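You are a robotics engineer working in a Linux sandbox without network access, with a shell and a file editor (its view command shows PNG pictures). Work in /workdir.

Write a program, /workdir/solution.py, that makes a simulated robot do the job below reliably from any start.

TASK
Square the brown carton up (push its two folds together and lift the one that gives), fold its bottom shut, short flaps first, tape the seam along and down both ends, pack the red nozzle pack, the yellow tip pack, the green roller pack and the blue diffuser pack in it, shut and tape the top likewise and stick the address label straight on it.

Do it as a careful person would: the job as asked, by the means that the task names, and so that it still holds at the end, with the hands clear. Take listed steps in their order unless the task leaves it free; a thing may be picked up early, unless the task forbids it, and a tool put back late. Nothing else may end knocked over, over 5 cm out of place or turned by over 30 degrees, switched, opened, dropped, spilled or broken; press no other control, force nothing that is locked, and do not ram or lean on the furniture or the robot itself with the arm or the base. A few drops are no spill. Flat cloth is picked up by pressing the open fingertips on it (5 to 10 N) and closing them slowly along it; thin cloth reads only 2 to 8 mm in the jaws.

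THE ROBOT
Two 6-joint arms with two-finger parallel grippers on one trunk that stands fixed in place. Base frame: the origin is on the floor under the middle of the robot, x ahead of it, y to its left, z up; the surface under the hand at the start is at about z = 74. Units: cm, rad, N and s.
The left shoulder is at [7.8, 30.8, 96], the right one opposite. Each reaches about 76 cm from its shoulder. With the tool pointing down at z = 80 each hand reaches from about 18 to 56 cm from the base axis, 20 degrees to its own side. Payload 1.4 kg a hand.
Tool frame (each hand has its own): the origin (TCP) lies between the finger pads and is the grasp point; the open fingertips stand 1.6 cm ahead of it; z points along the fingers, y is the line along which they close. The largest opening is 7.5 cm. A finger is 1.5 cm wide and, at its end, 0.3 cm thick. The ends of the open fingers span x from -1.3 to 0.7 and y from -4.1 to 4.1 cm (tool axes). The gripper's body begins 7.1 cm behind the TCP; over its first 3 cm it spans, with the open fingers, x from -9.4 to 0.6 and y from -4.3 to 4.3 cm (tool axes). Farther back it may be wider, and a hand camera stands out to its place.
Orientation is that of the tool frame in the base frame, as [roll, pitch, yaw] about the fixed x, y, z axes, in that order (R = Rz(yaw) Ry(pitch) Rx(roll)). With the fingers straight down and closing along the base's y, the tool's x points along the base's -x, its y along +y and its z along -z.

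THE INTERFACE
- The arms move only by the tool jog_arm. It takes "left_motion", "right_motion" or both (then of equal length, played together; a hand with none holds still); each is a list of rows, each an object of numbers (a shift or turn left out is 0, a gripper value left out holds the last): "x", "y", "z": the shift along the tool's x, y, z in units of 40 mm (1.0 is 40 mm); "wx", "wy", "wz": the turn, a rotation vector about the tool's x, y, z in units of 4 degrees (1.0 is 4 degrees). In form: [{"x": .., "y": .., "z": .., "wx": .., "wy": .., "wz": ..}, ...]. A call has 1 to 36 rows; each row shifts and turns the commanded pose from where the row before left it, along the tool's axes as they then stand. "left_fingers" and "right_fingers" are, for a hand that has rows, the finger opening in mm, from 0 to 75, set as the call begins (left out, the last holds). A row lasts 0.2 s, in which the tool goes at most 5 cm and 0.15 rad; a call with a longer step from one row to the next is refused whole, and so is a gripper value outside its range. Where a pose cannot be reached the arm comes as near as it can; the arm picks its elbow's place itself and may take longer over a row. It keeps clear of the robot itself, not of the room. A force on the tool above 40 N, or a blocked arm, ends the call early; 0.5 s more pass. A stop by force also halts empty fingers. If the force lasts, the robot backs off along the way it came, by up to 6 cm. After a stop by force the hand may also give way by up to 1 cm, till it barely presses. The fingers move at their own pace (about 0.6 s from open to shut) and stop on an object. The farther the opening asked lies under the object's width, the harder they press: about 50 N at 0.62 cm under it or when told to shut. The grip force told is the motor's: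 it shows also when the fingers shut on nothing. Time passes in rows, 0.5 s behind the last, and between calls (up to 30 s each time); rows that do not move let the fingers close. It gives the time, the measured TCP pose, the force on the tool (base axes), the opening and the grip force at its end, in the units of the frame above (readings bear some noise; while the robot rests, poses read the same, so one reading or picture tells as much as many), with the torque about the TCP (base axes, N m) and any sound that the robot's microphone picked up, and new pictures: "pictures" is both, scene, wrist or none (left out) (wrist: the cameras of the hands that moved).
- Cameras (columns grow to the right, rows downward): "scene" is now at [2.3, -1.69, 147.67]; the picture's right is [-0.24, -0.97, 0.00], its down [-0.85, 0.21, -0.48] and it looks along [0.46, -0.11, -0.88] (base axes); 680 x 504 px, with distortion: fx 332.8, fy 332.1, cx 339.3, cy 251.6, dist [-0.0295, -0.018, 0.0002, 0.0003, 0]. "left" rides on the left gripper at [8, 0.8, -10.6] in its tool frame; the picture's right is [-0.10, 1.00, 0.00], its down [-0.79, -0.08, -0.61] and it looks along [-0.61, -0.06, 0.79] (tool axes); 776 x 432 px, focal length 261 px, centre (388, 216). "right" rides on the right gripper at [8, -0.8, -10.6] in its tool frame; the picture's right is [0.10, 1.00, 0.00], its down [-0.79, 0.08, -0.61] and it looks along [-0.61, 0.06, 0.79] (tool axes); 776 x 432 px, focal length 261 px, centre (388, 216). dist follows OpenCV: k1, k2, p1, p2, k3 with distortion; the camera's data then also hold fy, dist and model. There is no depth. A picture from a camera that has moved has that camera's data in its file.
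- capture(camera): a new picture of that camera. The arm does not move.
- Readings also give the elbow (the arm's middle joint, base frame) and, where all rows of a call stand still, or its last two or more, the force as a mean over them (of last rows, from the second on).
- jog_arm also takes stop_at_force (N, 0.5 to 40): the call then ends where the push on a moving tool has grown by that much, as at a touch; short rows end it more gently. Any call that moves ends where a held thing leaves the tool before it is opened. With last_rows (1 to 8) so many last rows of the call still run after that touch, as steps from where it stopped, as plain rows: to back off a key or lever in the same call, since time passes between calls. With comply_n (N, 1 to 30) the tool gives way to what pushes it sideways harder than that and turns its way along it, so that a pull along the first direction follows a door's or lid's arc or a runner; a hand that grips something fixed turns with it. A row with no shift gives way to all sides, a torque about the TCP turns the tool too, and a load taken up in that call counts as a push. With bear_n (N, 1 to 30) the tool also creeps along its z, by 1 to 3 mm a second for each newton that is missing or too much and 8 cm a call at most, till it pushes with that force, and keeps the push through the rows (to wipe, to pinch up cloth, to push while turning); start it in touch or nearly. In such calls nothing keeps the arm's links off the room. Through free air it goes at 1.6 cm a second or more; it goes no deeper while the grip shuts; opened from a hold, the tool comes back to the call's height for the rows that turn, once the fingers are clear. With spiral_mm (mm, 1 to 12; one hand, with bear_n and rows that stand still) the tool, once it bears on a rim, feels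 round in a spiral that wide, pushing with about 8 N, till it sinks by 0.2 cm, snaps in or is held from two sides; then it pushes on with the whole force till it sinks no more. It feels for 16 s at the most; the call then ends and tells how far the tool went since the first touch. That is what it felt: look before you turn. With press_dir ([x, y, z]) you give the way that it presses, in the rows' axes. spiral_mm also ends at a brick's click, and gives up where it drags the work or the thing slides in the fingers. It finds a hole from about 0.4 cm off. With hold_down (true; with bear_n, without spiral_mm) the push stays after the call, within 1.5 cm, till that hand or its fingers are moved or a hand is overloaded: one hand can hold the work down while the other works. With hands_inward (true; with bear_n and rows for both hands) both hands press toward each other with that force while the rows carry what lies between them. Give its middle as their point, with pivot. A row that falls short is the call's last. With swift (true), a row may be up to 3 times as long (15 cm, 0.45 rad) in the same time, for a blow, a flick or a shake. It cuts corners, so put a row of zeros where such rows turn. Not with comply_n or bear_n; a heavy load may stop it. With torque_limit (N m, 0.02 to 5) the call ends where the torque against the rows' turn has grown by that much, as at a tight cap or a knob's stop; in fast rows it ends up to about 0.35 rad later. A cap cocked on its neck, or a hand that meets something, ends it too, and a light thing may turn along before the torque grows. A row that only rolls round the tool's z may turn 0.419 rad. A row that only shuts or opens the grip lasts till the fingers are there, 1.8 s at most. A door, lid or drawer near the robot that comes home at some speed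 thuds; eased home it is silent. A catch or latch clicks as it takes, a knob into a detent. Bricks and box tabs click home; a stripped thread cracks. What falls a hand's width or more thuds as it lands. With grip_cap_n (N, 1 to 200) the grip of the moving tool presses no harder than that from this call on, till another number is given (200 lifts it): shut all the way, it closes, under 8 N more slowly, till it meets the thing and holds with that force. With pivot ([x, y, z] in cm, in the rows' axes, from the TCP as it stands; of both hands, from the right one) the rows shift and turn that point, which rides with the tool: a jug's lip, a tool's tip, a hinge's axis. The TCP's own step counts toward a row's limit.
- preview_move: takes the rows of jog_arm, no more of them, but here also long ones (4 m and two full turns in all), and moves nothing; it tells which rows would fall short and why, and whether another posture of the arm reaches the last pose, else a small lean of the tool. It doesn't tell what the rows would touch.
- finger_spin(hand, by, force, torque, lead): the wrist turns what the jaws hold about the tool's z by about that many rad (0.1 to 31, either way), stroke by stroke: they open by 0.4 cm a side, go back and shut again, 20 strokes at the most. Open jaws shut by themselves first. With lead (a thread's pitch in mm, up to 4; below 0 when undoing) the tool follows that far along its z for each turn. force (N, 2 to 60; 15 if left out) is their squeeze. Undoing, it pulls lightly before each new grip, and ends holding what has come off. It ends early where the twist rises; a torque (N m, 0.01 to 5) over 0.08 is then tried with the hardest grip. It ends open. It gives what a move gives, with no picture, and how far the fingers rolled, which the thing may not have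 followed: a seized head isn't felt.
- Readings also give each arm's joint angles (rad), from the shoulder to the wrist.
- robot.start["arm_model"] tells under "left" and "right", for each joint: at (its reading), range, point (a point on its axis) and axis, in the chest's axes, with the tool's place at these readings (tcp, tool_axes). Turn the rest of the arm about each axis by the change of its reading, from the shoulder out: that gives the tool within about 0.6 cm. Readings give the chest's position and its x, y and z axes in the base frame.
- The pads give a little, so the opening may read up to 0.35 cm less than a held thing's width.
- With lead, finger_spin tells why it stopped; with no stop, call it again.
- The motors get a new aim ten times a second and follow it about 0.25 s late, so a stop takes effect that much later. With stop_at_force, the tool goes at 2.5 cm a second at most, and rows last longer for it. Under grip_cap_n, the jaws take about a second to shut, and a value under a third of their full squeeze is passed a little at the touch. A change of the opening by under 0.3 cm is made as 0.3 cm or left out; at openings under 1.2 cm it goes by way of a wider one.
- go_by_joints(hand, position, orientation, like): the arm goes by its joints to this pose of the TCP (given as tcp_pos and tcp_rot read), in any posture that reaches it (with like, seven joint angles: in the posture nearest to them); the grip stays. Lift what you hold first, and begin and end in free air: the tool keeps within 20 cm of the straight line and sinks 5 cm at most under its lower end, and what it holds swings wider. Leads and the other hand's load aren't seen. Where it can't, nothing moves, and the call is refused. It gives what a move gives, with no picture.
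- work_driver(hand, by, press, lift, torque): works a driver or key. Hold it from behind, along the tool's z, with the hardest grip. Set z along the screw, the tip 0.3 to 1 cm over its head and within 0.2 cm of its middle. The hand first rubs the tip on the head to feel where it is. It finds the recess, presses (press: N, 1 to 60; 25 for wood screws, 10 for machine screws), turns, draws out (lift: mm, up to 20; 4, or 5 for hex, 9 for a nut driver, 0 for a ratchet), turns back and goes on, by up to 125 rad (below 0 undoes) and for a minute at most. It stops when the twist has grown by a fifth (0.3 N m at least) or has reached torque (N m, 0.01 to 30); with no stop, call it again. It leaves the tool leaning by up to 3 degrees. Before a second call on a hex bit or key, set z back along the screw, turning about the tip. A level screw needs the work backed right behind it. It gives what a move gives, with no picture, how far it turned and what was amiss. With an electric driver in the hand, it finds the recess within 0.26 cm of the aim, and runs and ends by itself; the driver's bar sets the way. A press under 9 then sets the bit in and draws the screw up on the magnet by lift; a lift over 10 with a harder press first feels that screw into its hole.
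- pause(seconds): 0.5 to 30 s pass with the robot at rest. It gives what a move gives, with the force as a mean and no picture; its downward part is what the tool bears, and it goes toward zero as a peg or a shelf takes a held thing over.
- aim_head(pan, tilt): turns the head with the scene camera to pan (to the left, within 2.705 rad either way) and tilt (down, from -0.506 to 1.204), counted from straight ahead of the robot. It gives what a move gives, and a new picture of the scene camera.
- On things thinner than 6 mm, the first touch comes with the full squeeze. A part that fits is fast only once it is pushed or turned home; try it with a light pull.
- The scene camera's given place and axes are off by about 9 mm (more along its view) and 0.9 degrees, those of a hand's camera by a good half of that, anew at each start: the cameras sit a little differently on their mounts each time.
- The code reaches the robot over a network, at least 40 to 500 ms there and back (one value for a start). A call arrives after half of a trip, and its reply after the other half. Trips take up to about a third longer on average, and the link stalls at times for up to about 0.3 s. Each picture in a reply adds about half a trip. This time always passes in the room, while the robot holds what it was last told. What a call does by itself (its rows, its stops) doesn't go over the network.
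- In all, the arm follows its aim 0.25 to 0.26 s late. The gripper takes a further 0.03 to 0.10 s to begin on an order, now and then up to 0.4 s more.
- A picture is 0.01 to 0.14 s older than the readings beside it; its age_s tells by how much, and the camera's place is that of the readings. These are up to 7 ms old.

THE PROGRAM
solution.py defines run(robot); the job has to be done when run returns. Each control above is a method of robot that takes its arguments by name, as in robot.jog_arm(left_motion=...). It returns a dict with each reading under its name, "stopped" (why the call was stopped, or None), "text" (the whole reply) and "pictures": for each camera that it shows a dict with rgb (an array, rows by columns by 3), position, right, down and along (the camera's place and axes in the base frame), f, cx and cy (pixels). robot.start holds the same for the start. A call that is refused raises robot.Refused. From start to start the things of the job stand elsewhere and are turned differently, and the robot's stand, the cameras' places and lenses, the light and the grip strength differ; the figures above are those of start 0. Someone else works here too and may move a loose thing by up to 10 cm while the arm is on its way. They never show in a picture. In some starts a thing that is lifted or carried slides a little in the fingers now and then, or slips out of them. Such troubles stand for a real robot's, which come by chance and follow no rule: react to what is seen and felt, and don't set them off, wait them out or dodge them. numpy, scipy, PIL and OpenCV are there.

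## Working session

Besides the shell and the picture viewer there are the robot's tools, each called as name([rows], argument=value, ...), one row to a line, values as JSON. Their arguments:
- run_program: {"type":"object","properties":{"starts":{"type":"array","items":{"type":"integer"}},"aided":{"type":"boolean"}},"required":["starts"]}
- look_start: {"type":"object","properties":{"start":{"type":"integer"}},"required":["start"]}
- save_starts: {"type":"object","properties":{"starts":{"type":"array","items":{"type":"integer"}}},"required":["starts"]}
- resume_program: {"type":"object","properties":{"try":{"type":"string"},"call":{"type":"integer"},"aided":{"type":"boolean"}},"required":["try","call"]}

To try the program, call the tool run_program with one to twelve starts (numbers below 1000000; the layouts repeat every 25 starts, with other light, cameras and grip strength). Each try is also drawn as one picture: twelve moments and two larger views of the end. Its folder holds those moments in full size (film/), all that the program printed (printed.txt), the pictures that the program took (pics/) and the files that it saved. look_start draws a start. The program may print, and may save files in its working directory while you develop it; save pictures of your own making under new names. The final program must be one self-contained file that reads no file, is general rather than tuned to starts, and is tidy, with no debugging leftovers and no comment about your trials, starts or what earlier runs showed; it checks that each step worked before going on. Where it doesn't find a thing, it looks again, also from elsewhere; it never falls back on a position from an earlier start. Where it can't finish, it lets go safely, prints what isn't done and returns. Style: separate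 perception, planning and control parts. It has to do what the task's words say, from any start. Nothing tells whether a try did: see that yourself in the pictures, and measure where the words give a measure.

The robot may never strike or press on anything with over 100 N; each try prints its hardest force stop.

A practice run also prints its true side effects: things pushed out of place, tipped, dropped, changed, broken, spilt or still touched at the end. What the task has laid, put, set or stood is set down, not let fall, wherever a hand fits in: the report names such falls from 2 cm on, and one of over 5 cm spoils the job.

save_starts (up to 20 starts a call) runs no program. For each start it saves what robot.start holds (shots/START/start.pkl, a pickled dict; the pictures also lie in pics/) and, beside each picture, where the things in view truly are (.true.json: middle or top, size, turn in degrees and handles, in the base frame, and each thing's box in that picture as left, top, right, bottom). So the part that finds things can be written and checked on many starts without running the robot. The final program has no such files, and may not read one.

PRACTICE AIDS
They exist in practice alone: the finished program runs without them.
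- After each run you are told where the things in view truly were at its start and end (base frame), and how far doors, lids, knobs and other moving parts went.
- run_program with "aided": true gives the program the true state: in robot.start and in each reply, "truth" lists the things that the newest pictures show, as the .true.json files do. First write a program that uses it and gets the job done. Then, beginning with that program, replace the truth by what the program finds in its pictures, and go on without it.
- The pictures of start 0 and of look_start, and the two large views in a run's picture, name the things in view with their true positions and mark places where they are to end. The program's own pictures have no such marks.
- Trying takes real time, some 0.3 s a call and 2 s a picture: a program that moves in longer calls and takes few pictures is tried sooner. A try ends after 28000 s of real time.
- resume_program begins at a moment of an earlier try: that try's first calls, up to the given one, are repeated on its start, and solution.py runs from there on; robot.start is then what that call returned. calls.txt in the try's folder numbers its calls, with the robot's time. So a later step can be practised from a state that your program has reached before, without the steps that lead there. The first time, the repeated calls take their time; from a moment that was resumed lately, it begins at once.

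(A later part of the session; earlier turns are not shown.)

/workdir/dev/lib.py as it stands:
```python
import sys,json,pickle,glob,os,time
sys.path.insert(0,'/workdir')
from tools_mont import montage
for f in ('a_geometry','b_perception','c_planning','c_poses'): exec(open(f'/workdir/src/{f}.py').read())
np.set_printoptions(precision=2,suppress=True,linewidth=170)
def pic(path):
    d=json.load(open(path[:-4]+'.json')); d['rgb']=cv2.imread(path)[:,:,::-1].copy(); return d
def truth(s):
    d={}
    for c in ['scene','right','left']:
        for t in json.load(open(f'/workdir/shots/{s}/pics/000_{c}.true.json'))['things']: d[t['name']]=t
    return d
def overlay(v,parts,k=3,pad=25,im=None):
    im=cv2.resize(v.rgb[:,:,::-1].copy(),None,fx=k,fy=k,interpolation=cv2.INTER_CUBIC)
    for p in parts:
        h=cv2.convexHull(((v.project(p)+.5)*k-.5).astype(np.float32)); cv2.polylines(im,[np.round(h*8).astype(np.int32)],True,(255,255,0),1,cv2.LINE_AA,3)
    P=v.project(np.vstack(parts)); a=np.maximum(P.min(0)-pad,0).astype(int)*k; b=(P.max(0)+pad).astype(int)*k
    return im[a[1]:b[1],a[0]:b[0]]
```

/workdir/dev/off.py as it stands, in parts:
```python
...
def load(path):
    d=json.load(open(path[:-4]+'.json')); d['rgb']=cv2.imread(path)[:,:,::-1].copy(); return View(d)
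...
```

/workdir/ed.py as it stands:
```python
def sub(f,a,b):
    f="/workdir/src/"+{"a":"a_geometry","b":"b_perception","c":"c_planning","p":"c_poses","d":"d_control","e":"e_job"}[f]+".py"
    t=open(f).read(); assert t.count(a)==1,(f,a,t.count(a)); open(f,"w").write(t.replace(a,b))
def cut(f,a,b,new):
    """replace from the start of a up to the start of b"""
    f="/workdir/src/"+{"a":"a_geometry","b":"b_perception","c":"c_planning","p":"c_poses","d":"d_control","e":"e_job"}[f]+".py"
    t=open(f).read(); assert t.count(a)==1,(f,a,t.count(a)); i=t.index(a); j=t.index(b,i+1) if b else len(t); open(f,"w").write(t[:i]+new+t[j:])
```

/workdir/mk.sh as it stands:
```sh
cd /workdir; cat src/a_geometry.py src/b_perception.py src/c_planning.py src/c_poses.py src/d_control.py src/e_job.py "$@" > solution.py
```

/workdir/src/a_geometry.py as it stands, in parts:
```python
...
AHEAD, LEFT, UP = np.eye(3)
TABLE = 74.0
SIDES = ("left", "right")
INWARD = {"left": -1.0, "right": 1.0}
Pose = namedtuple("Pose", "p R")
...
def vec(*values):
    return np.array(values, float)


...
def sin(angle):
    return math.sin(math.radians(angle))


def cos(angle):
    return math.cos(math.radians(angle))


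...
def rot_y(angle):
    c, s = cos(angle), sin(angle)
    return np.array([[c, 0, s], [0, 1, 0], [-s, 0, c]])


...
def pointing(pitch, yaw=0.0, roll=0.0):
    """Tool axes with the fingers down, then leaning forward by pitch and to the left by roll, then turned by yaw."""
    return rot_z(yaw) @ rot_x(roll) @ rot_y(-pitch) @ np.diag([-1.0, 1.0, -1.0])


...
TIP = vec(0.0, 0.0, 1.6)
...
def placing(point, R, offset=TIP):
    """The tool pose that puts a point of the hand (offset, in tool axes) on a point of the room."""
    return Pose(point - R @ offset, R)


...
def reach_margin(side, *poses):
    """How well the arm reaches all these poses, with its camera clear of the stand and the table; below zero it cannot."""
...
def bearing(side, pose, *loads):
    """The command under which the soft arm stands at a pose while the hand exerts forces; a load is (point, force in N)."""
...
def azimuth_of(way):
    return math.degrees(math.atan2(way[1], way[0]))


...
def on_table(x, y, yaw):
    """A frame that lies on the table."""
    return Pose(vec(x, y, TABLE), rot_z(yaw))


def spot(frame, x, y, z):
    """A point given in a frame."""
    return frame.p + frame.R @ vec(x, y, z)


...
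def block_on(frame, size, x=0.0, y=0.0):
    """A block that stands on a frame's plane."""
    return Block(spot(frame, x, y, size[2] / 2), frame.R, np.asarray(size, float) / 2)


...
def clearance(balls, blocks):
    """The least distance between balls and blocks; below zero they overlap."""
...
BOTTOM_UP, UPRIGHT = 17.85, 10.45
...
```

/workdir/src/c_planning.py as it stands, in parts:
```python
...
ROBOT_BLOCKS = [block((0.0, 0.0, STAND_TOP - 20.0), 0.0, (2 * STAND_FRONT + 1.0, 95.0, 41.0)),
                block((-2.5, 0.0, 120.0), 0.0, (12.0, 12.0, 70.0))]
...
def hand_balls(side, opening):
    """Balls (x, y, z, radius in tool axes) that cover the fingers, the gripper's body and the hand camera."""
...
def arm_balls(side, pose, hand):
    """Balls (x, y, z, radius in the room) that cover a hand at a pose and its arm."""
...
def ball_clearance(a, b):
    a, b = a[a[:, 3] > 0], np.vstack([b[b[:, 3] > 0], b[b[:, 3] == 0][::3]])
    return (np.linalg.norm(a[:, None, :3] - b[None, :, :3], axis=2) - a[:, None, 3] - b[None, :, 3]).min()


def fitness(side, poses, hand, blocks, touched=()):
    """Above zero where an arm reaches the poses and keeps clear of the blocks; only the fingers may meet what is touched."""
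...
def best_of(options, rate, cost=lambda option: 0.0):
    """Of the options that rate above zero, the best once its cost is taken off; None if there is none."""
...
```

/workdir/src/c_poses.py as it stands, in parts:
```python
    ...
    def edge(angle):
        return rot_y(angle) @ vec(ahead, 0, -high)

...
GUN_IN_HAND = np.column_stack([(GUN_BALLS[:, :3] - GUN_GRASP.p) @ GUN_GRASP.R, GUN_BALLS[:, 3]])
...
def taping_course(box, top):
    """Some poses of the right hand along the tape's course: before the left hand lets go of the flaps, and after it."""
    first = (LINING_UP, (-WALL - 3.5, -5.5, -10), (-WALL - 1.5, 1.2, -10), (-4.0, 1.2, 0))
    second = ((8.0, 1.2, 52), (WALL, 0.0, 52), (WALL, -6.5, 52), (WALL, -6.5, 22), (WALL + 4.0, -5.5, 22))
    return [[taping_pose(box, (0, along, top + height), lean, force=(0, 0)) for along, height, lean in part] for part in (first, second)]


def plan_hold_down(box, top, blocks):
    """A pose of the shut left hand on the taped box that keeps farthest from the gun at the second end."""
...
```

```bash
cd /workdir; cat > dev/txt.py <<'E'
import pickle,sys,numpy as np
np.set_printoptions(precision=1,suppress=True)
want=set(map(int,sys.argv[2:]))
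L=pickle.load(open(f"/workdir/runs/{sys.argv[1]}/log.pkl","rb"))
for n,name,chain,x,aim in L:
    if n in want: print(n,chain[:30],[l for l in x.get("text","").splitlines() if "reach" in l or "stop" in l or "short" in l][:3], {s:(np.array(x[s+"_tcp_pos"]),np.array(x[s+"_joint angles"])) for s in ("left","right")} if "left_tcp_pos" in x else "")
E
python3 dev/txt.py 103_start0 118 273 275; grep -n "STOPPED\|SHORT" runs/103_start0/trace.txt | tail -8 | cut -c1-230; sed -n '/^def taping_pose/,/^# --- The label/p' src/c_poses.py; sed -n 1,76p src/c_planning.py
```

```text
118 move<lead_flaps<fold_pair<fold ['left hand out of reach, approached as far as the arm can: row 3 (row 3: the arm would meet the other arm; short by 0.4 cm and 0.017 rad)'] {'left': (array([49. , -2.6, 96.3]), array([ 0.6,  0.4,  0. ,  1.6,  0.3,  1.2, -1.5])), 'right': (array([ 43.1, -13.1,  96.6]), array([ 0.4,  0.4,  0. ,  1.4,  1.1,  1.3, -0.6]))}
273 move<travel<tape_seam<tape ['left hand out of reach, approached as far as the arm can: row 13 (row 13: the arm would meet the other arm; short by 2.6 cm and 0.017 rad)', 'stops so far: 2'] {'left': (array([51.6, -3.4, 95.9]), array([ 0.5,  0.8,  0. ,  0.9,  0.9,  0.9, -0.8])), 'right': (array([ 32.9,   6.7, 110.3]), array([ 1.1, -0.1,  0. ,  2. , -0.1,  2. , -0.7]))}
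275 move<free_hands ['right hand out of reach, approached as far as the arm can: row 1 (row 1: the arm would meet the other arm; short by 0.7 cm and 0.017 rad)', 'stops so far: 2'] {'left': (array([51.7, -3.4, 95.9]), array([ 0.5,  0.8,  0. ,  0.9,  0.9,  0.9, -0.8])), 'right': (array([ 32.9,   6.7, 110.3]), array([ 1.1, -0.1,  0. ,  2. , -0.1,  2. , -0.7]))}
165:#121 310 move<lead_flaps<fold_pair<fold L[51.7 0.1 98. ] F[2 3 0] g0.0 R[43.7 -12.6 96.4] F[-2 -3 -2] g7.4 STOPPED stopped in row 2 (left hand): the arm was blocked (hand on the other arm); the commanded pose is now the measur
201:#142 361 move<lead_flaps<fold_pair<fold L[48. -1.6 96. ] F[5 4 4] g0.0 R[45.7 -9.4 97.7] F[-1 -4 4] g7.4 SHORT | bB=54 | fB=49
269:#200 493 move<hold_flaps<tape L[38.4 -8.3 95.1] F[0 1 2] g7.5 STOPPED stopped in row 7 (left hand): the arm was blocked (hand on something outside); the commanded pose is now the measured one | C=[40.3 -15.7 86.6],-30,t90 | fB
362:#273 648 move<travel<tape_seam<tape L[51.6 -3.4 95.9] F[-7 2 -1] g0.0 SHORT
365:#275 650 move<free_hands L[51.7 -3.4 95.9] F[1 0 0] g0.0 R[32.9 6.7 110.3] F[0 0 0] g2.2 SHORT
453:#344 803 move<tape_seam<tape L[51.4 -6.5 93.8] F[2 -1 1] g0.0 STOPPED stopped in row 5 (left hand): the arm was blocked (hand on something outside); the commanded pose is now the measured one
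539:#412 954 move<tape_seam<tape L[51.3 -6.3 93.6] F[2 1 0] g0.0 STOPPED stopped in row 5 (left hand): the arm was blocked (hand on something outside); the commanded pose is now the measured one
544:#416 966 move<travel<put_gun<free_hands R[21.4 4.3 140.4] F[1 2 -3] g2.2 SHORT HEARD snap | gun=[25.6 2.1 136.9],-17,t109
def taping_pose(box, at, lean, roller=GUN_ROLLER, force=None):
    """The right hand when the roller is at a point of the box's frame and the gun's handle leans ahead of it by an angle."""
    way = box.R @ LEFT
    down = -UP * cos(lean) - way * sin(lean)
    R = np.column_stack([down, np.cross(np.cross(UP, way), down), np.cross(UP, way)])
    point = spot(box, *at)
    pose = Pose(point + R @ (GUN_GRASP.p - roller), R @ GUN_GRASP.R)
    if force is None:
        return pose
    return bearing("right", pose, (point + R @ (GUN_MIDDLE - roller), UP * GUN_WEIGHT), (point, box.R @ vec(0, *force)))


def taping_course(box, top):
    """Some poses of the right hand along the tape's course: before the left hand lets go of the flaps, and after it."""
    first = (LINING_UP, (-WALL - 3.5, -5.5, -10), (-WALL - 1.5, 1.2, -10), (-4.0, 1.2, 0))
    second = ((8.0, 1.2, 52), (WALL, 0.0, 52), (WALL, -6.5, 52), (WALL, -6.5, 22), (WALL + 4.0, -5.5, 22))
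    return [[taping_pose(box, (0, along, top + height), lean, force=(0, 0)) for along, height, lean in part] for part in (first, second)]


def plan_hold_down(box, top, blocks):
    """A pose of the shut left hand on the taped box that keeps farthest from the gun at the second end."""
    gun_hand = np.vstack([hand_balls("right", 2.6), GUN_IN_HAND])
    gun_arm = np.vstack([arm_balls("right", pose, gun_hand) for pose in taping_course(box, top)[1]])

    def rate(pose):
        margin = fitness("left", [pose, shifted(pose, UP * 3)], hand_balls("left", 0.0), blocks)
        return margin if margin < 0.03 else min(margin, 0.03 + ball_clearance(arm_balls("left", pose, hand_balls("left", 0.0)), gun_arm) / 100)

    return best_of([placing(spot(box, 3.8, along, top), pointing(pitch, azimuth)) for along in (-3, -1, 1)
                    for pitch in (30, 40, 50) for azimuth in range(-115, -30, 15)], rate)


def plan_taping_place(station, top, blocks, table):
    """Where and how the box stands while its long flaps are folded and it is taped."""
    gun_hand = np.vstack([hand_balls("right", 2.6), GUN_IN_HAND])

    def rate(box):
        course = sum(taping_course(box, top), [])
        margin = min(reach_margin("right", *course), reach_margin("left", straddle_pose(box, top + 9.0), straddle_pose(box, top, 20)),
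                     0.1 + edge_distance(table, corners(box_block(box, 0))) / 30)
        for pose in course if margin > 0 else ():
            margin = min(margin, (clearance(arm_balls("right", pose, gun_hand), blocks) - 1.0) / 15)
        if margin <= 0:
            return margin
        swept = min(gap_between(box_block(frame, 1), blocks) for frame in sweep(station, box))
        return min(margin, swept / 15, 0.04 + folding_fitness(box, top, LONG_FLAPS, blocks))

    places = [on_table(x, y, yaw) for x in np.arange(35, 53, 1.5) for y in np.arange(-18, 8, 1.5) for yaw in (54, 58)]
    return best_of(places, rate, lambda box: 0.003 * norm(box.p - station.p + 3 * LEFT) + 0.002 * abs(yaw_of(box.R) - 57))


# --- The label ---


# =====================================================================================================================
# Planning: what the hands would hit, ways that keep clear of it, and the hands' poses for each step of the job.
# =====================================================================================================================

TABLE_BLOCK = block((70.0, 0.0, TABLE - 10.0), 0.0, (110.0, 200.0, 20.0))
ROBOT_BLOCKS = [block((0.0, 0.0, STAND_TOP - 20.0), 0.0, (2 * STAND_FRONT + 1.0, 95.0, 41.0)),
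                block((-2.5, 0.0, 120.0), 0.0, (12.0, 12.0, 70.0))]
PARKED = {side: Pose(vec(20.0, -50.0 * INWARD[side], 98.0), pointing(10, -55 * INWARD[side])) for side in SIDES}


def other(side):
    return SIDES[side == "left"]


def together(steps):
    """A list of goals for some hands, as a list for each hand."""
    return {side: [step[side] for step in steps] for side in steps[0]}


@functools.lru_cache(maxsize=64)
def hand_balls(side, opening):
    """Balls (x, y, z, radius in tool axes) that cover the fingers, the gripper's body and the hand camera."""
    balls = []
    for back in np.linspace(0.0, 8.7, 7):
        for x in np.linspace(0.6, -0.7 - back, 2 + int(back / 2)):
            for y in (opening / 2, opening / 2 + min(FINGER_THICKNESS + 0.25 * back, 2.2)):
                balls += [(x, y, 1.6 - back, 0.0), (x, -y, 1.6 - back, 0.0)]
    balls += [(x, y, -8.6, 1.5) for x in (-8.0, -5.6, -3.2, -0.8) for y in (-3.0, 0.0, 3.0)]
    balls += [(-HAND_CRANK, 0.0, z, 3.3) for z in (-11.5, -14.0, -16.6)]
    y = -0.8 * INWARD[side]
    return np.array(balls + [(2.0, y, -11.5, 1.0), (4.5, y, -11.5, 1.0), (8.3, y, -11.2, 2.0)])


def arm_balls(side, pose, hand):
    """Balls (x, y, z, radius in the room) that cover a hand at a pose and its arm."""
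    places, axes, _ = arm_chain(side, solve_joints(side, pose)[0])
    shoulder, elbow, wrist, bend = places[1:5]
    links = [np.r_[end + (elbow - end) * t, 4.0] for end in (wrist, shoulder) for t in (0.0, 0.25, 0.5, 0.75)]
    links += [np.r_[point - 5.5 * INWARD[side] * axes[4], 3.5] for point in (bend, (bend + wrist) / 2)]
    return np.vstack([np.column_stack([pose.p + hand[:, :3] @ pose.R.T, hand[:, 3]]), links, np.r_[elbow, 4.0]])


def ball_clearance(a, b):
    a, b = a[a[:, 3] > 0], np.vstack([b[b[:, 3] > 0], b[b[:, 3] == 0][::3]])
    return (np.linalg.norm(a[:, None, :3] - b[None, :, :3], axis=2) - a[:, None, 3] - b[None, :, 3]).min()


def fitness(side, poses, hand, blocks, touched=()):
    """Above zero where an arm reaches the poses and keeps clear of the blocks; only the fingers may meet what is touched."""
    margin = min(reach_margin(side, *poses), 0.15)
    for pose in poses:
        if margin > 0:
            balls = arm_balls(side, pose, hand)
            margin = min(margin, (clearance(balls, blocks) - 0.6) / 10, clearance(balls[balls[:, 3] > 0], [TABLE_BLOCK, *touched]) / 10)
    return margin


def best_of(options, rate, cost=lambda option: 0.0):
    """Of the options that rate above zero, the best once its cost is taken off; None if there is none."""
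    best, highest = None, -np.inf
    for price, option in sorted(((cost(option), option) for option in options), key=lambda pair: pair[0]):
        if 0.15 - price <= highest:
            break
        rating = min(rate(option), 0.15)
        if rating > 0 and rating - price > highest:
            best, highest = option, rating - price
    return best


def joint_line(a, b):
    count = int(np.abs((b - a) * (12, 12, 8, 8, 8, 8)).max()) + 1
    return [a + (b - a) * (k + 1) / count for k in range(count)]
```

```bash
cd /workdir; grep -h "^#34[1-4] \|^#4\(09\|10\|11\|12\) " runs/103_start0/trace.txt | cut -c1-150; for r in 103_start7 102_start7 101_start5; do echo $r; grep "tape_seam<tape L\|hold_flaps<tape L\|taped_share" runs/$r/trace.txt | cut -c1-110; done; sed -n '/^def bearing/,/^$/p;/^def compliance/,/^$/p' src/a_geometry.py; cat > dev/t_hold.py <<'E'
from lib import *
gun_hand = np.vstack([hand_balls("right", 2.6), GUN_IN_HAND])
for top in (BOTTOM_UP,UPRIGHT):
  for b in ((46.6,-8.2,52),(46.6,-8.2,57),(44.5,-8.3,62),(44,-8,57),(48,-7,57),(41,-8,57)):
    box=on_table(*b); p=plan_hold_down(box,top,[])
    cl=[ball_clearance(arm_balls("left",p,hand_balls("left",0.0)),arm_balls("right",q,gun_hand)) for q in taping_course(box,top)[1]]
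    print(top,b,(box.R.T@(spot(p,*TIP)-box.p)).round(1),(p.R[:,2]).round(2),np.round(cl,1),'%.2f'%reach_margin('left',p))
P={'left':Pose(vec(51.7,-3.4,95.9),None)}
E
cd dev; python3 t_hold.py
```

```text
#341 796 move<travel<tape_seam<tape L[51.1 -5.8 96.2] F[-8 4 -1] g0.0
#342 799 move<tape_seam<tape L[51.2 -5.9 93.3] F[-2 0 8] g0.0
#343 801 move<tape_seam<tape L[51.1 -5.8 93. ] F[-1 1 14] g0.0
#344 803 move<tape_seam<tape L[51.4 -6.5 93.8] F[2 -1 1] g0.0 STOPPED stopped in row 5 (left hand): the arm was blocked (hand on something outside); t
#409 948 move<travel<tape_seam<tape L[51. -5.6 96.1] F[-2 2 0] g0.0
#410 950 move<tape_seam<tape L[51.3 -5.8 93.3] F[1 -2 8] g0.0
#411 952 move<tape_seam<tape L[51.1 -5.8 93. ] F[0 -1 15] g0.0
#412 954 move<tape_seam<tape L[51.3 -6.3 93.6] F[2 1 0] g0.0 STOPPED stopped in row 5 (left hand): the arm was blocked (hand on something outside); th
103_start7
#177 459 move<hold_flaps<tape L[41. -4.2 97.2] F[1 -1 1] g7.5
#178 462 move<hold_flaps<tape L[40.4 -4.1 95.3] F[-1 1 5] g7.5 | fB=65 | bB=66
#179 464 move<hold_flaps<tape L[40.1 -4. 93.3] F[0 0 14] g7.4 | fB=89 | bB=90
#180 466 move<hold_flaps<tape L[40.1 -3.6 92.7] F[-2 1 21] g7.5
#181 468 move<grip<hold_flaps<tape L[40.1 -3.6 92.7] F[-1 2 21] g4.1
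#201 501 move<lift_left_hand<tape_seam<tape L[40. -1.9 96.8] F[0 0 -1] g4.0
#202 507 move<travel<tape_seam<tape L[41.9 37.7 98.1] F[0 -1 0] g4.0
#212 525 move<travel<tape_seam<tape L[49. -3.7 96.1] F[-8 3 -2] g0.0
#213 528 move<tape_seam<tape L[49.4 -3.8 92.9] F[0 0 9] g0.0
#214 530 move<tape_seam<tape L[48.9 -3.5 92.8] F[3 0 13] g0.0
#215 531 move<tape_seam<tape L[49. -3.4 92.6] F[-3 1 19] g0.0
    taped_share  (np.float64(1.0), np.float64(6.5))
102_start7
#145 377 move<hold_flaps<tape L[41.1 -6.9 97.2] F[-3 3 -1] g7.5
#146 380 move<hold_flaps<tape L[40.6 -6.6 95.4] F[2 -3 6] g7.5 | bB=64 | fB=67
#147 382 move<hold_flaps<tape L[40.5 -6.4 93.3] F[-1 1 13] g7.5 | bB=90 | fB=90
#148 384 move<hold_flaps<tape L[40.3 -6.2 92.8] F[-2 2 21] g7.5
#149 386 move<grip<hold_flaps<tape L[40.4 -6. 92.8] F[-1 2 22] g4.1 | C=[40.1 -15.7 86.6],-27,t90 | bT=-2
#169 419 move<lift_left_hand<tape_seam<tape L[40.4 -4. 96.9] F[-2 2 -3] g4.0 | gun=[51.2 -12.6 107.3],-10,t90
#170 425 move<travel<tape_seam<tape L[41.8 37.8 97.7] F[0 0 1] g4.0 | gun=[51.2 -12.6 107.2],-6,t90
#180 444 move<travel<tape_seam<tape L[48.8 -5.6 96. ] F[-7 4 -2] g0.0
#181 446 move<tape_seam<tape L[48.3 -5.3 93.3] F[0 1 9] g0.0
#182 448 move<tape_seam<tape L[48.3 -5.2 93.1] F[0 1 16] g0.0
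#183 450 move<tape_seam<tape L[48. -5.1 92.7] F[-1 2 21] g0.0
    taped_share  (np.float64(1.0), np.float64(6.5))
101_start5
#168 412 move<hold_flaps<tape L[40.4 -6.1 97.4] F[-1 0 1] g7.5
#169 414 move<hold_flaps<tape L[40.2 -5.7 95.6] F[0 0 8] g7.5 | fB=66 | bB=69
#170 416 move<hold_flaps<tape L[39.9 -5.6 93.8] F[-2 0 14] g7.4 | fB=87 | bB=90
#171 418 move<hold_flaps<tape L[39.7 -5.4 93.2] F[-3 0 23] g7.4
#172 420 move<grip<hold_flaps<tape L[40.1 -4.7 93.1] F[-1 1 22] g4.0 | C=[39.5 -14.5 86.6],-31,t90
#192 447 move<lift_left_hand<tape_seam<tape L[40.1 -2.5 97.2] F[0 1 -1] g4.0
#193 453 move<travel<tape_seam<tape L[42. 38.3 98. ] F[-2 -3 0] g4.0
#203 469 move<travel<tape_seam<tape L[48.5 -5. 96. ] F[7 -3 0] g0.0
#204 471 move<tape_seam<tape L[49.1 -5.2 93.6] F[2 -1 9] g0.0
#205 472 move<tape_seam<tape L[49.1 -5.1 93.4] F[2 -2 15] g0.0
#206 474 move<tape_seam<tape L[48.9 -5. 93. ] F[-1 0 20] g0.0
    taped_share  (np.float64(1.0), np.float64(3.0))
def bearing(side, pose, *loads):
    """The command under which the soft arm stands at a pose while the hand exerts forces; a load is (point, force in N)."""
    q = solve_joints(side, pose)[0]
    places, axes, tool = arm_chain(side, q)
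    torques = sum(np.einsum("ij,ij->i", np.cross((point - places) / 100.0, force), axes) for point, force in loads)
    moved = arm_chain(side, q + torques / JOINT_STIFFNESS)[2]
    return Pose(pose.p + moved.p - tool.p, moved.R @ tool.R.T @ pose.R)

17.85 (46.6, -8.2, 52) [ 3.8 -3.  17.8] [ 0.07 -0.76 -0.64] [2.4 2.9 3.8 1.5 3. ] 0.28
17.85 (46.6, -8.2, 57) [ 3.8 -3.  17.8] [ 0.07 -0.76 -0.64] [2.6 5.3 6.5 1.8 4.9] 0.30
17.85 (44.5, -8.3, 62) [ 3.8 -3.  17.8] [ 0.06 -0.64 -0.77] [3.2 6.  8.6 2.  6. ] 0.21
17.85 (44, -8, 57) [ 3.8 -3.  17.8] [-0.13 -0.75 -0.64] [4.6 6.1 6.7 3.1 5.7] 0.15
17.85 (48, -7, 57) [ 3.8 -3.  17.8] [ 0.07 -0.76 -0.64] [2.5 4.3 5.2 1.8 4.3] 0.24
17.85 (41, -8, 57) [ 3.8 -3.  17.8] [-0.13 -0.75 -0.64] [5.  7.6 7.8 3.4 7.1] 0.37
10.45 (46.6, -8.2, 52) [ 3.8 -3.  10.5] [-0.13 -0.75 -0.64] [3.8 3.5 3.6 2.7 3.6] 0.10
10.45 (46.6, -8.2, 57) [ 3.8 -3.  10.5] [-0.13 -0.75 -0.64] [4.2 6.2 6.4 2.7 5.6] 0.12
10.45 (44.5, -8.3, 62) [ 3.8 -3.  10.5] [-0.13 -0.75 -0.64] [ 4.5  8.7 10.1  3.   6.8] 0.31
10.45 (44, -8, 57) [ 3.8 -3.  10.5] [-0.13 -0.75 -0.64] [4.5 6.6 8.2 3.  6.8] 0.33
10.45 (48, -7, 57) [ 3.8 -3.  10.5] [ 0.06 -0.64 -0.77] [2.7 3.9 5.  1.6 3.6] 0.18
10.45 (41, -8, 57) [ 3.8 -3.  10.5] [-0.32 -0.69 -0.64] [6.2 7.7 8.1 4.5 7.8] 0.15
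```

```bash
cd /workdir; cat > /tmp/e1.py <<'E'
from ed import sub,cut
cut('a','# The upper flaps of the standing box','FLAPS = SHORT','''# The upper flaps of the standing box, in the order of folding: the hand that folds it, that hand's sideways lean and its
# opening, the flap's outward direction, how far out and how far above the box's top its hinge lies, its half length,
# the force (N) that folds it and the angle that it springs back to. Two spread fingers keep the box from spinning.
Flap = namedtuple("Flap", "side lean opening out half rise reach force rest")
SHORT_FLAPS = Flap("left", 18, 0.0, LEFT, 11.15, -0.6, 7.4, 4.8, 90.0), Flap("right", 18, 0.0, -LEFT, 11.15, -0.6, 7.4, 4.8, 90.0)
LONG_FLAPS = Flap("left", 42, 0.0, AHEAD, 7.7, -0.25, 11.0, 7.0, 53.0), Flap("right", 0, 7.4, -AHEAD, 7.7, -0.25, 11.0, 7.0, 53.0)
''')
cut('p','FLAP_STAND_OFF = 5.2','def straddle_pose','''# A flap springs back by two fifths, so the short ones are bent far into the box.
FLAP_STAND_OFF, TUCKED = 5.2, 148.0

# The way of a hand that folds one flap: how far inside and above the hinge its tip is, its pitch and its efforts inward and down.
SINGLE_FOLD = ((-5.7, 6.3, 4, 0.0, 0.0), (-3.2, 5.0, 4, 0.15, 0.0), (-0.5, 4.6, 4, 0.75, 0.5), (2.6, 3.4, 4, 0.75, 0.6),
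               (4.5, 1.8, 18, 0.3, 0.7), (5.3, 0.0, 32, 0.0, 1.3))


def flap_pose(box, top, flap, inside, above, pitch, inward=0.0, down=0.0, lean=1.0):
    """A fingertip at a flap's hinge. At a low pitch the fingers' sloping backs push the flap by its edge."""
    tip = spot(box, *flap.out * (flap.half - inside) + UP * (top + flap.rise + above))
    axes = pointing(pitch, azimuth_of(-flap.out), -INWARD[flap.side] * flap.lean * lean)
    return bearing(flap.side, placing(tip, box.R @ axes), (tip, -flap.force * (inward * box.R @ flap.out + down * UP)))


def tucking_pose(box, top, flap, angle, effort=0.0, back=0.0):
    """The fingertip on a short flap that stands at an angle, or that far back from it."""
    radius, way = np.interp(angle, (90, 130), (5.9, 6.2)), np.interp(angle, (35, 75, 90, 140), (28, 66, 88, 140))
    pitch = np.interp(angle, (0, 15, 35, 60, 90, 130, TUCKED), (9, 14, 21, 34, 38, 24, 20))
    return flap_pose(box, top, flap, radius * sin(angle) - back, radius * cos(angle) + 0.25 * back, pitch,
                     min(effort, 1.5) * cos(way), effort * sin(way), np.interp(angle, (30, 70), (1, 0)))


def single_fold(box, top, flap, opposite):
    """Both hands' poses while one of them folds a flap and the other braces the wall under the opposite one."""
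    return [{flap.side: flap_pose(box, top, flap, *step),
             opposite.side: flap_pose(box, top, opposite, -0.8 - 3.0 * (k == 0), -2.2, BRACING_PITCH[opposite.side], 0.8 * step[3], 0.0, 1.0 + 0.4 * (opposite.lean > 30))}
            for k, step in enumerate(SINGLE_FOLD)]


BRACING_PITCH = {"left": 45, "right": 58}


def flap_angle(box, top, flap, tip):
    """The angle of a flap on which a fingertip lies; zero if that has slid down to the hinge."""
    inward, high = flap.half - (tip - box.p) @ box.R @ flap.out, tip[2] - TABLE - top - flap.rise
    return math.degrees(math.atan2(inward, high)) if math.hypot(inward, high) > 3.0 else 0.0


def folding_fitness(box, top, blocks):
    steps = single_fold(box, top, *LONG_FLAPS)[::2] + single_fold(box, top, *LONG_FLAPS[::-1])[::2]
    return min(fitness(flap.side, [step[flap.side] for step in steps], hand_balls(flap.side, flap.opening), blocks) for flap in LONG_FLAPS)


def spreading_way(box, top, side, pitch, lean):
    """A shut hand's poses from above the open box to the inside of a long flap, and bending that outward."""
    def at(out, above, force=0.0):
        tip = spot(box, INWARD[side] * out, 0, top + above)
        return bearing(side, placing(tip, box.R @ rot_y(-lean) @ pointing(pitch, 90 * INWARD[side])), (tip, box.R @ AHEAD * INWARD[side] * force))
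    return [at(4.0, 11.0), at(4.0, 5.2), at(7.0, 5.2, 2.0), at(9.0, 5.0, 5.5)]


def plan_spreading(box, top, blocks):
    def rate(side, option):
        return fitness(side, spreading_way(box, top, side, *option), hand_balls(side, 0.0), blocks + ROBOT_BLOCKS)

    options = list(itertools.product((25, 35), (-10, 0, 10, 20, 30)))
    chosen = {side: best_of(options, functools.partial(rate, side), lambda option: 0.002 * abs(option[1] + 10 * INWARD[side])) for side in SIDES}
    return all(chosen.values()) and {side: spreading_way(box, top, side, *chosen[side]) for side in SIDES}


''')
sub('p','folding_fitness(box, top, LONG_FLAPS, blocks)','folding_fitness(box, top, blocks)')
E
PYTHONPATH=/workdir python3 /tmp/e1.py; ./mk.sh; grep -n "^INWARD" src/*.py; cat > dev/t_help.py <<'E'
from lib import *
import lib
for top in (BOTTOM_UP,UPRIGHT):
  for b in ((41,-8,60),(44,-7,57),(48,-7,57),(48,-10,62),(48,-4,62)):
    box=on_table(*b)
    for pair in (LONG_FLAPS,LONG_FLAPS[::-1]):
        out=[]
        for P in single_fold(box,top,*pair):
            B=[arm_balls(x.side,P[x.side],hand_balls(x.side,x.opening)) for x in pair]
            out.append("%4.1f/%.2f,%.2f"%(ball_clearance(*B),*(reach_margin(s,P[s]) for s in SIDES)))
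        print(top,b,pair[0].side[0],*out,'%.2f'%folding_fitness(box,top,[]))
  for b in ((38,-4,0),(43,-4,5),(47,-4,0)):
    box=on_table(*b); w=plan_spreading(box,top,[])
    if not w: print(b,None); continue
    ends=[block_on(Pose(spot(box,0,s*11.15,0),box.R),(14.8,0.3,top+6.9)) for s in (-1,1)]
    print(b,[ "%4.1f/%.2f,%.2f e%.1f"%(ball_clearance(*(arm_balls(s,w[s][k],hand_balls(s,0.0)) for s in SIDES)),*(reach_margin(s,w[s][k]) for s in SIDES),min(clearance(arm_balls(s,w[s][k],hand_balls(s,0.0)),ends) for s in SIDES)) for k in range(4)],[w[s][0].R[:,2].round(2) for s in SIDES])
E
cd dev; python3 t_help.py
```

```text
src/a_geometry.py:19:INWARD = {"left": -1.0, "right": 1.0}
17.85 (41, -8, 60) l 18.8/0.59,0.48 12.8/0.64,0.51  8.0/0.70,0.52  4.6/0.76,0.52  7.1/0.71,0.51 10.1/0.67,0.51 0.15
17.85 (41, -8, 60) r 19.6/0.35,0.19 14.1/0.42,0.25 10.4/0.42,0.33  8.0/0.42,0.34  8.8/0.42,0.58 10.5/0.42,0.85 0.15
17.85 (44, -7, 57) l 18.8/0.49,0.52 12.7/0.54,0.58  7.7/0.60,0.58  4.3/0.65,0.58  6.9/0.61,0.58  9.9/0.56,0.57 0.15
17.85 (44, -7, 57) r 19.6/0.22,0.16 14.1/0.31,0.21 10.2/0.31,0.28  7.7/0.31,0.27  8.7/0.31,0.55 10.4/0.31,0.84 0.15
17.85 (48, -7, 57) l 18.8/0.45,0.67 12.7/0.49,0.73  7.3/0.55,0.74  3.9/0.61,0.74  6.8/0.57,0.73  9.8/0.51,0.73 0.10
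17.85 (48, -7, 57) r 19.6/0.18,0.10 14.0/0.27,0.13  9.9/0.27,0.17  7.4/0.27,0.11  8.5/0.27,0.46 10.2/0.27,0.78 0.10
17.85 (48, -10, 62) l 18.8/0.58,0.66 12.7/0.62,0.70  7.4/0.67,0.67  4.1/0.73,0.67  6.8/0.69,0.69 10.0/0.65,0.71 0.10
17.85 (48, -10, 62) r 19.6/0.38,0.10 14.0/0.44,0.13 10.0/0.44,0.19  7.5/0.44,0.16  8.5/0.44,0.44 10.1/0.44,0.73 0.10
17.85 (48, -4, 62) l 18.8/0.49,0.75 12.7/0.53,0.82  7.5/0.59,0.80  4.1/0.65,0.80  6.9/0.61,0.82  9.9/0.56,0.81 0.05
17.85 (48, -4, 62) r 19.6/0.23,0.05 14.0/0.31,0.07  9.9/0.31,0.10  7.4/0.31,-0.11  8.5/0.31,0.35 10.1/0.31,0.74 0.05
(38, -4, 0) [' 1.1/0.37,0.20 e8.2', ' 1.1/0.62,0.46 e2.9', ' 5.7/0.62,0.39 e3.4', ' 7.2/0.60,0.26 e5.3'] [array([ 0.16, -0.42, -0.89]), array([ 0.  ,  0.57, -0.82])]
(43, -4, 5) ['-0.8/0.21,0.21 e8.3', '-0.8/0.51,0.50 e3.0', ' 3.2/0.57,0.29 e3.4', ' 4.5/0.55,0.15 e5.3'] [array([ 0.19, -0.41, -0.89]), array([ 0.09,  0.58, -0.81])]
(47, -4, 0) ['-2.0/0.26,0.34 e8.2', '-2.0/0.55,0.61 e2.9', ' 4.3/0.70,0.41 e2.7', ' 8.0/0.69,0.28 e4.0'] [array([ 0.14, -0.57, -0.81]), array([ 0.28,  0.57, -0.77])]
10.45 (41, -8, 60) l 18.8/0.59,0.33 12.8/0.64,0.36  8.0/0.70,0.39  4.7/0.76,0.39  7.3/0.71,0.37 10.4/0.58,0.35 0.15
10.45 (41, -8, 60) r 19.6/0.35,0.48 14.1/0.42,0.53 10.6/0.42,0.62  8.2/0.42,0.62  9.0/0.42,0.86 10.8/0.42,0.95 0.15
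10.45 (44, -7, 57) l 18.8/0.49,0.35 12.7/0.54,0.36  7.6/0.60,0.41  4.3/0.65,0.41  7.0/0.61,0.37 10.1/0.55,0.35 0.15
10.45 (44, -7, 57) r 19.6/0.22,0.45 14.1/0.31,0.50 10.5/0.31,0.57  8.0/0.31,0.56  8.8/0.31,0.82 10.7/0.31,0.98 0.15
10.45 (48, -7, 57) l 18.8/0.45,0.35 12.7/0.49,0.36  7.3/0.55,0.41  3.9/0.61,0.41  6.8/0.57,0.37 10.0/0.51,0.35 0.15
10.45 (48, -7, 57) r 19.6/0.18,0.39 14.0/0.27,0.42 10.2/0.27,0.48  7.7/0.27,0.38  8.6/0.27,0.74 10.5/0.27,0.95 0.15
10.45 (48, -10, 62) l 18.8/0.58,0.35 12.7/0.62,0.36  7.5/0.67,0.39  4.2/0.73,0.39  7.0/0.69,0.37 10.3/0.51,0.35 0.15
10.45 (48, -10, 62) r 19.6/0.38,0.39 14.0/0.44,0.43 10.2/0.44,0.49  7.7/0.44,0.47  8.6/0.44,0.72 10.4/0.44,0.95 0.15
10.45 (48, -4, 62) l 18.8/0.49,0.35 12.7/0.53,0.36  7.5/0.59,0.41  4.2/0.65,0.41  7.0/0.61,0.37 10.1/0.54,0.35 0.15
10.45 (48, -4, 62) r 19.6/0.23,0.36 14.1/0.31,0.38 10.2/0.31,0.42  7.6/0.31,0.26  8.6/0.31,0.61 10.4/0.31,0.94 0.15
(38, -4, 0) [' 3.1/0.68,0.27 e8.0', ' 3.1/0.90,0.49 e2.7', ' 6.9/0.90,0.39 e3.5', ' 8.6/0.88,0.24 e5.3'] [array([ 0.16, -0.42, -0.89]), array([-0.14,  0.57, -0.81])]
(43, -4, 5) ['-1.0/0.58,0.42 e10.3', '-1.0/0.82,0.65 e4.6', ' 2.1/0.85,0.43 e4.5', ' 3.9/0.84,0.29 e5.3'] [array([ 0.19, -0.41, -0.89]), array([ 0.12,  0.43, -0.89])]
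(47, -4, 0) ['-0.8/0.38,0.37 e8.3', '-0.8/0.60,0.58 e3.0', ' 4.5/0.77,0.36 e3.5', ' 6.6/0.76,0.21 e5.3'] [array([ 0.16, -0.42, -0.89]), array([ 0.14,  0.57, -0.81])]
```

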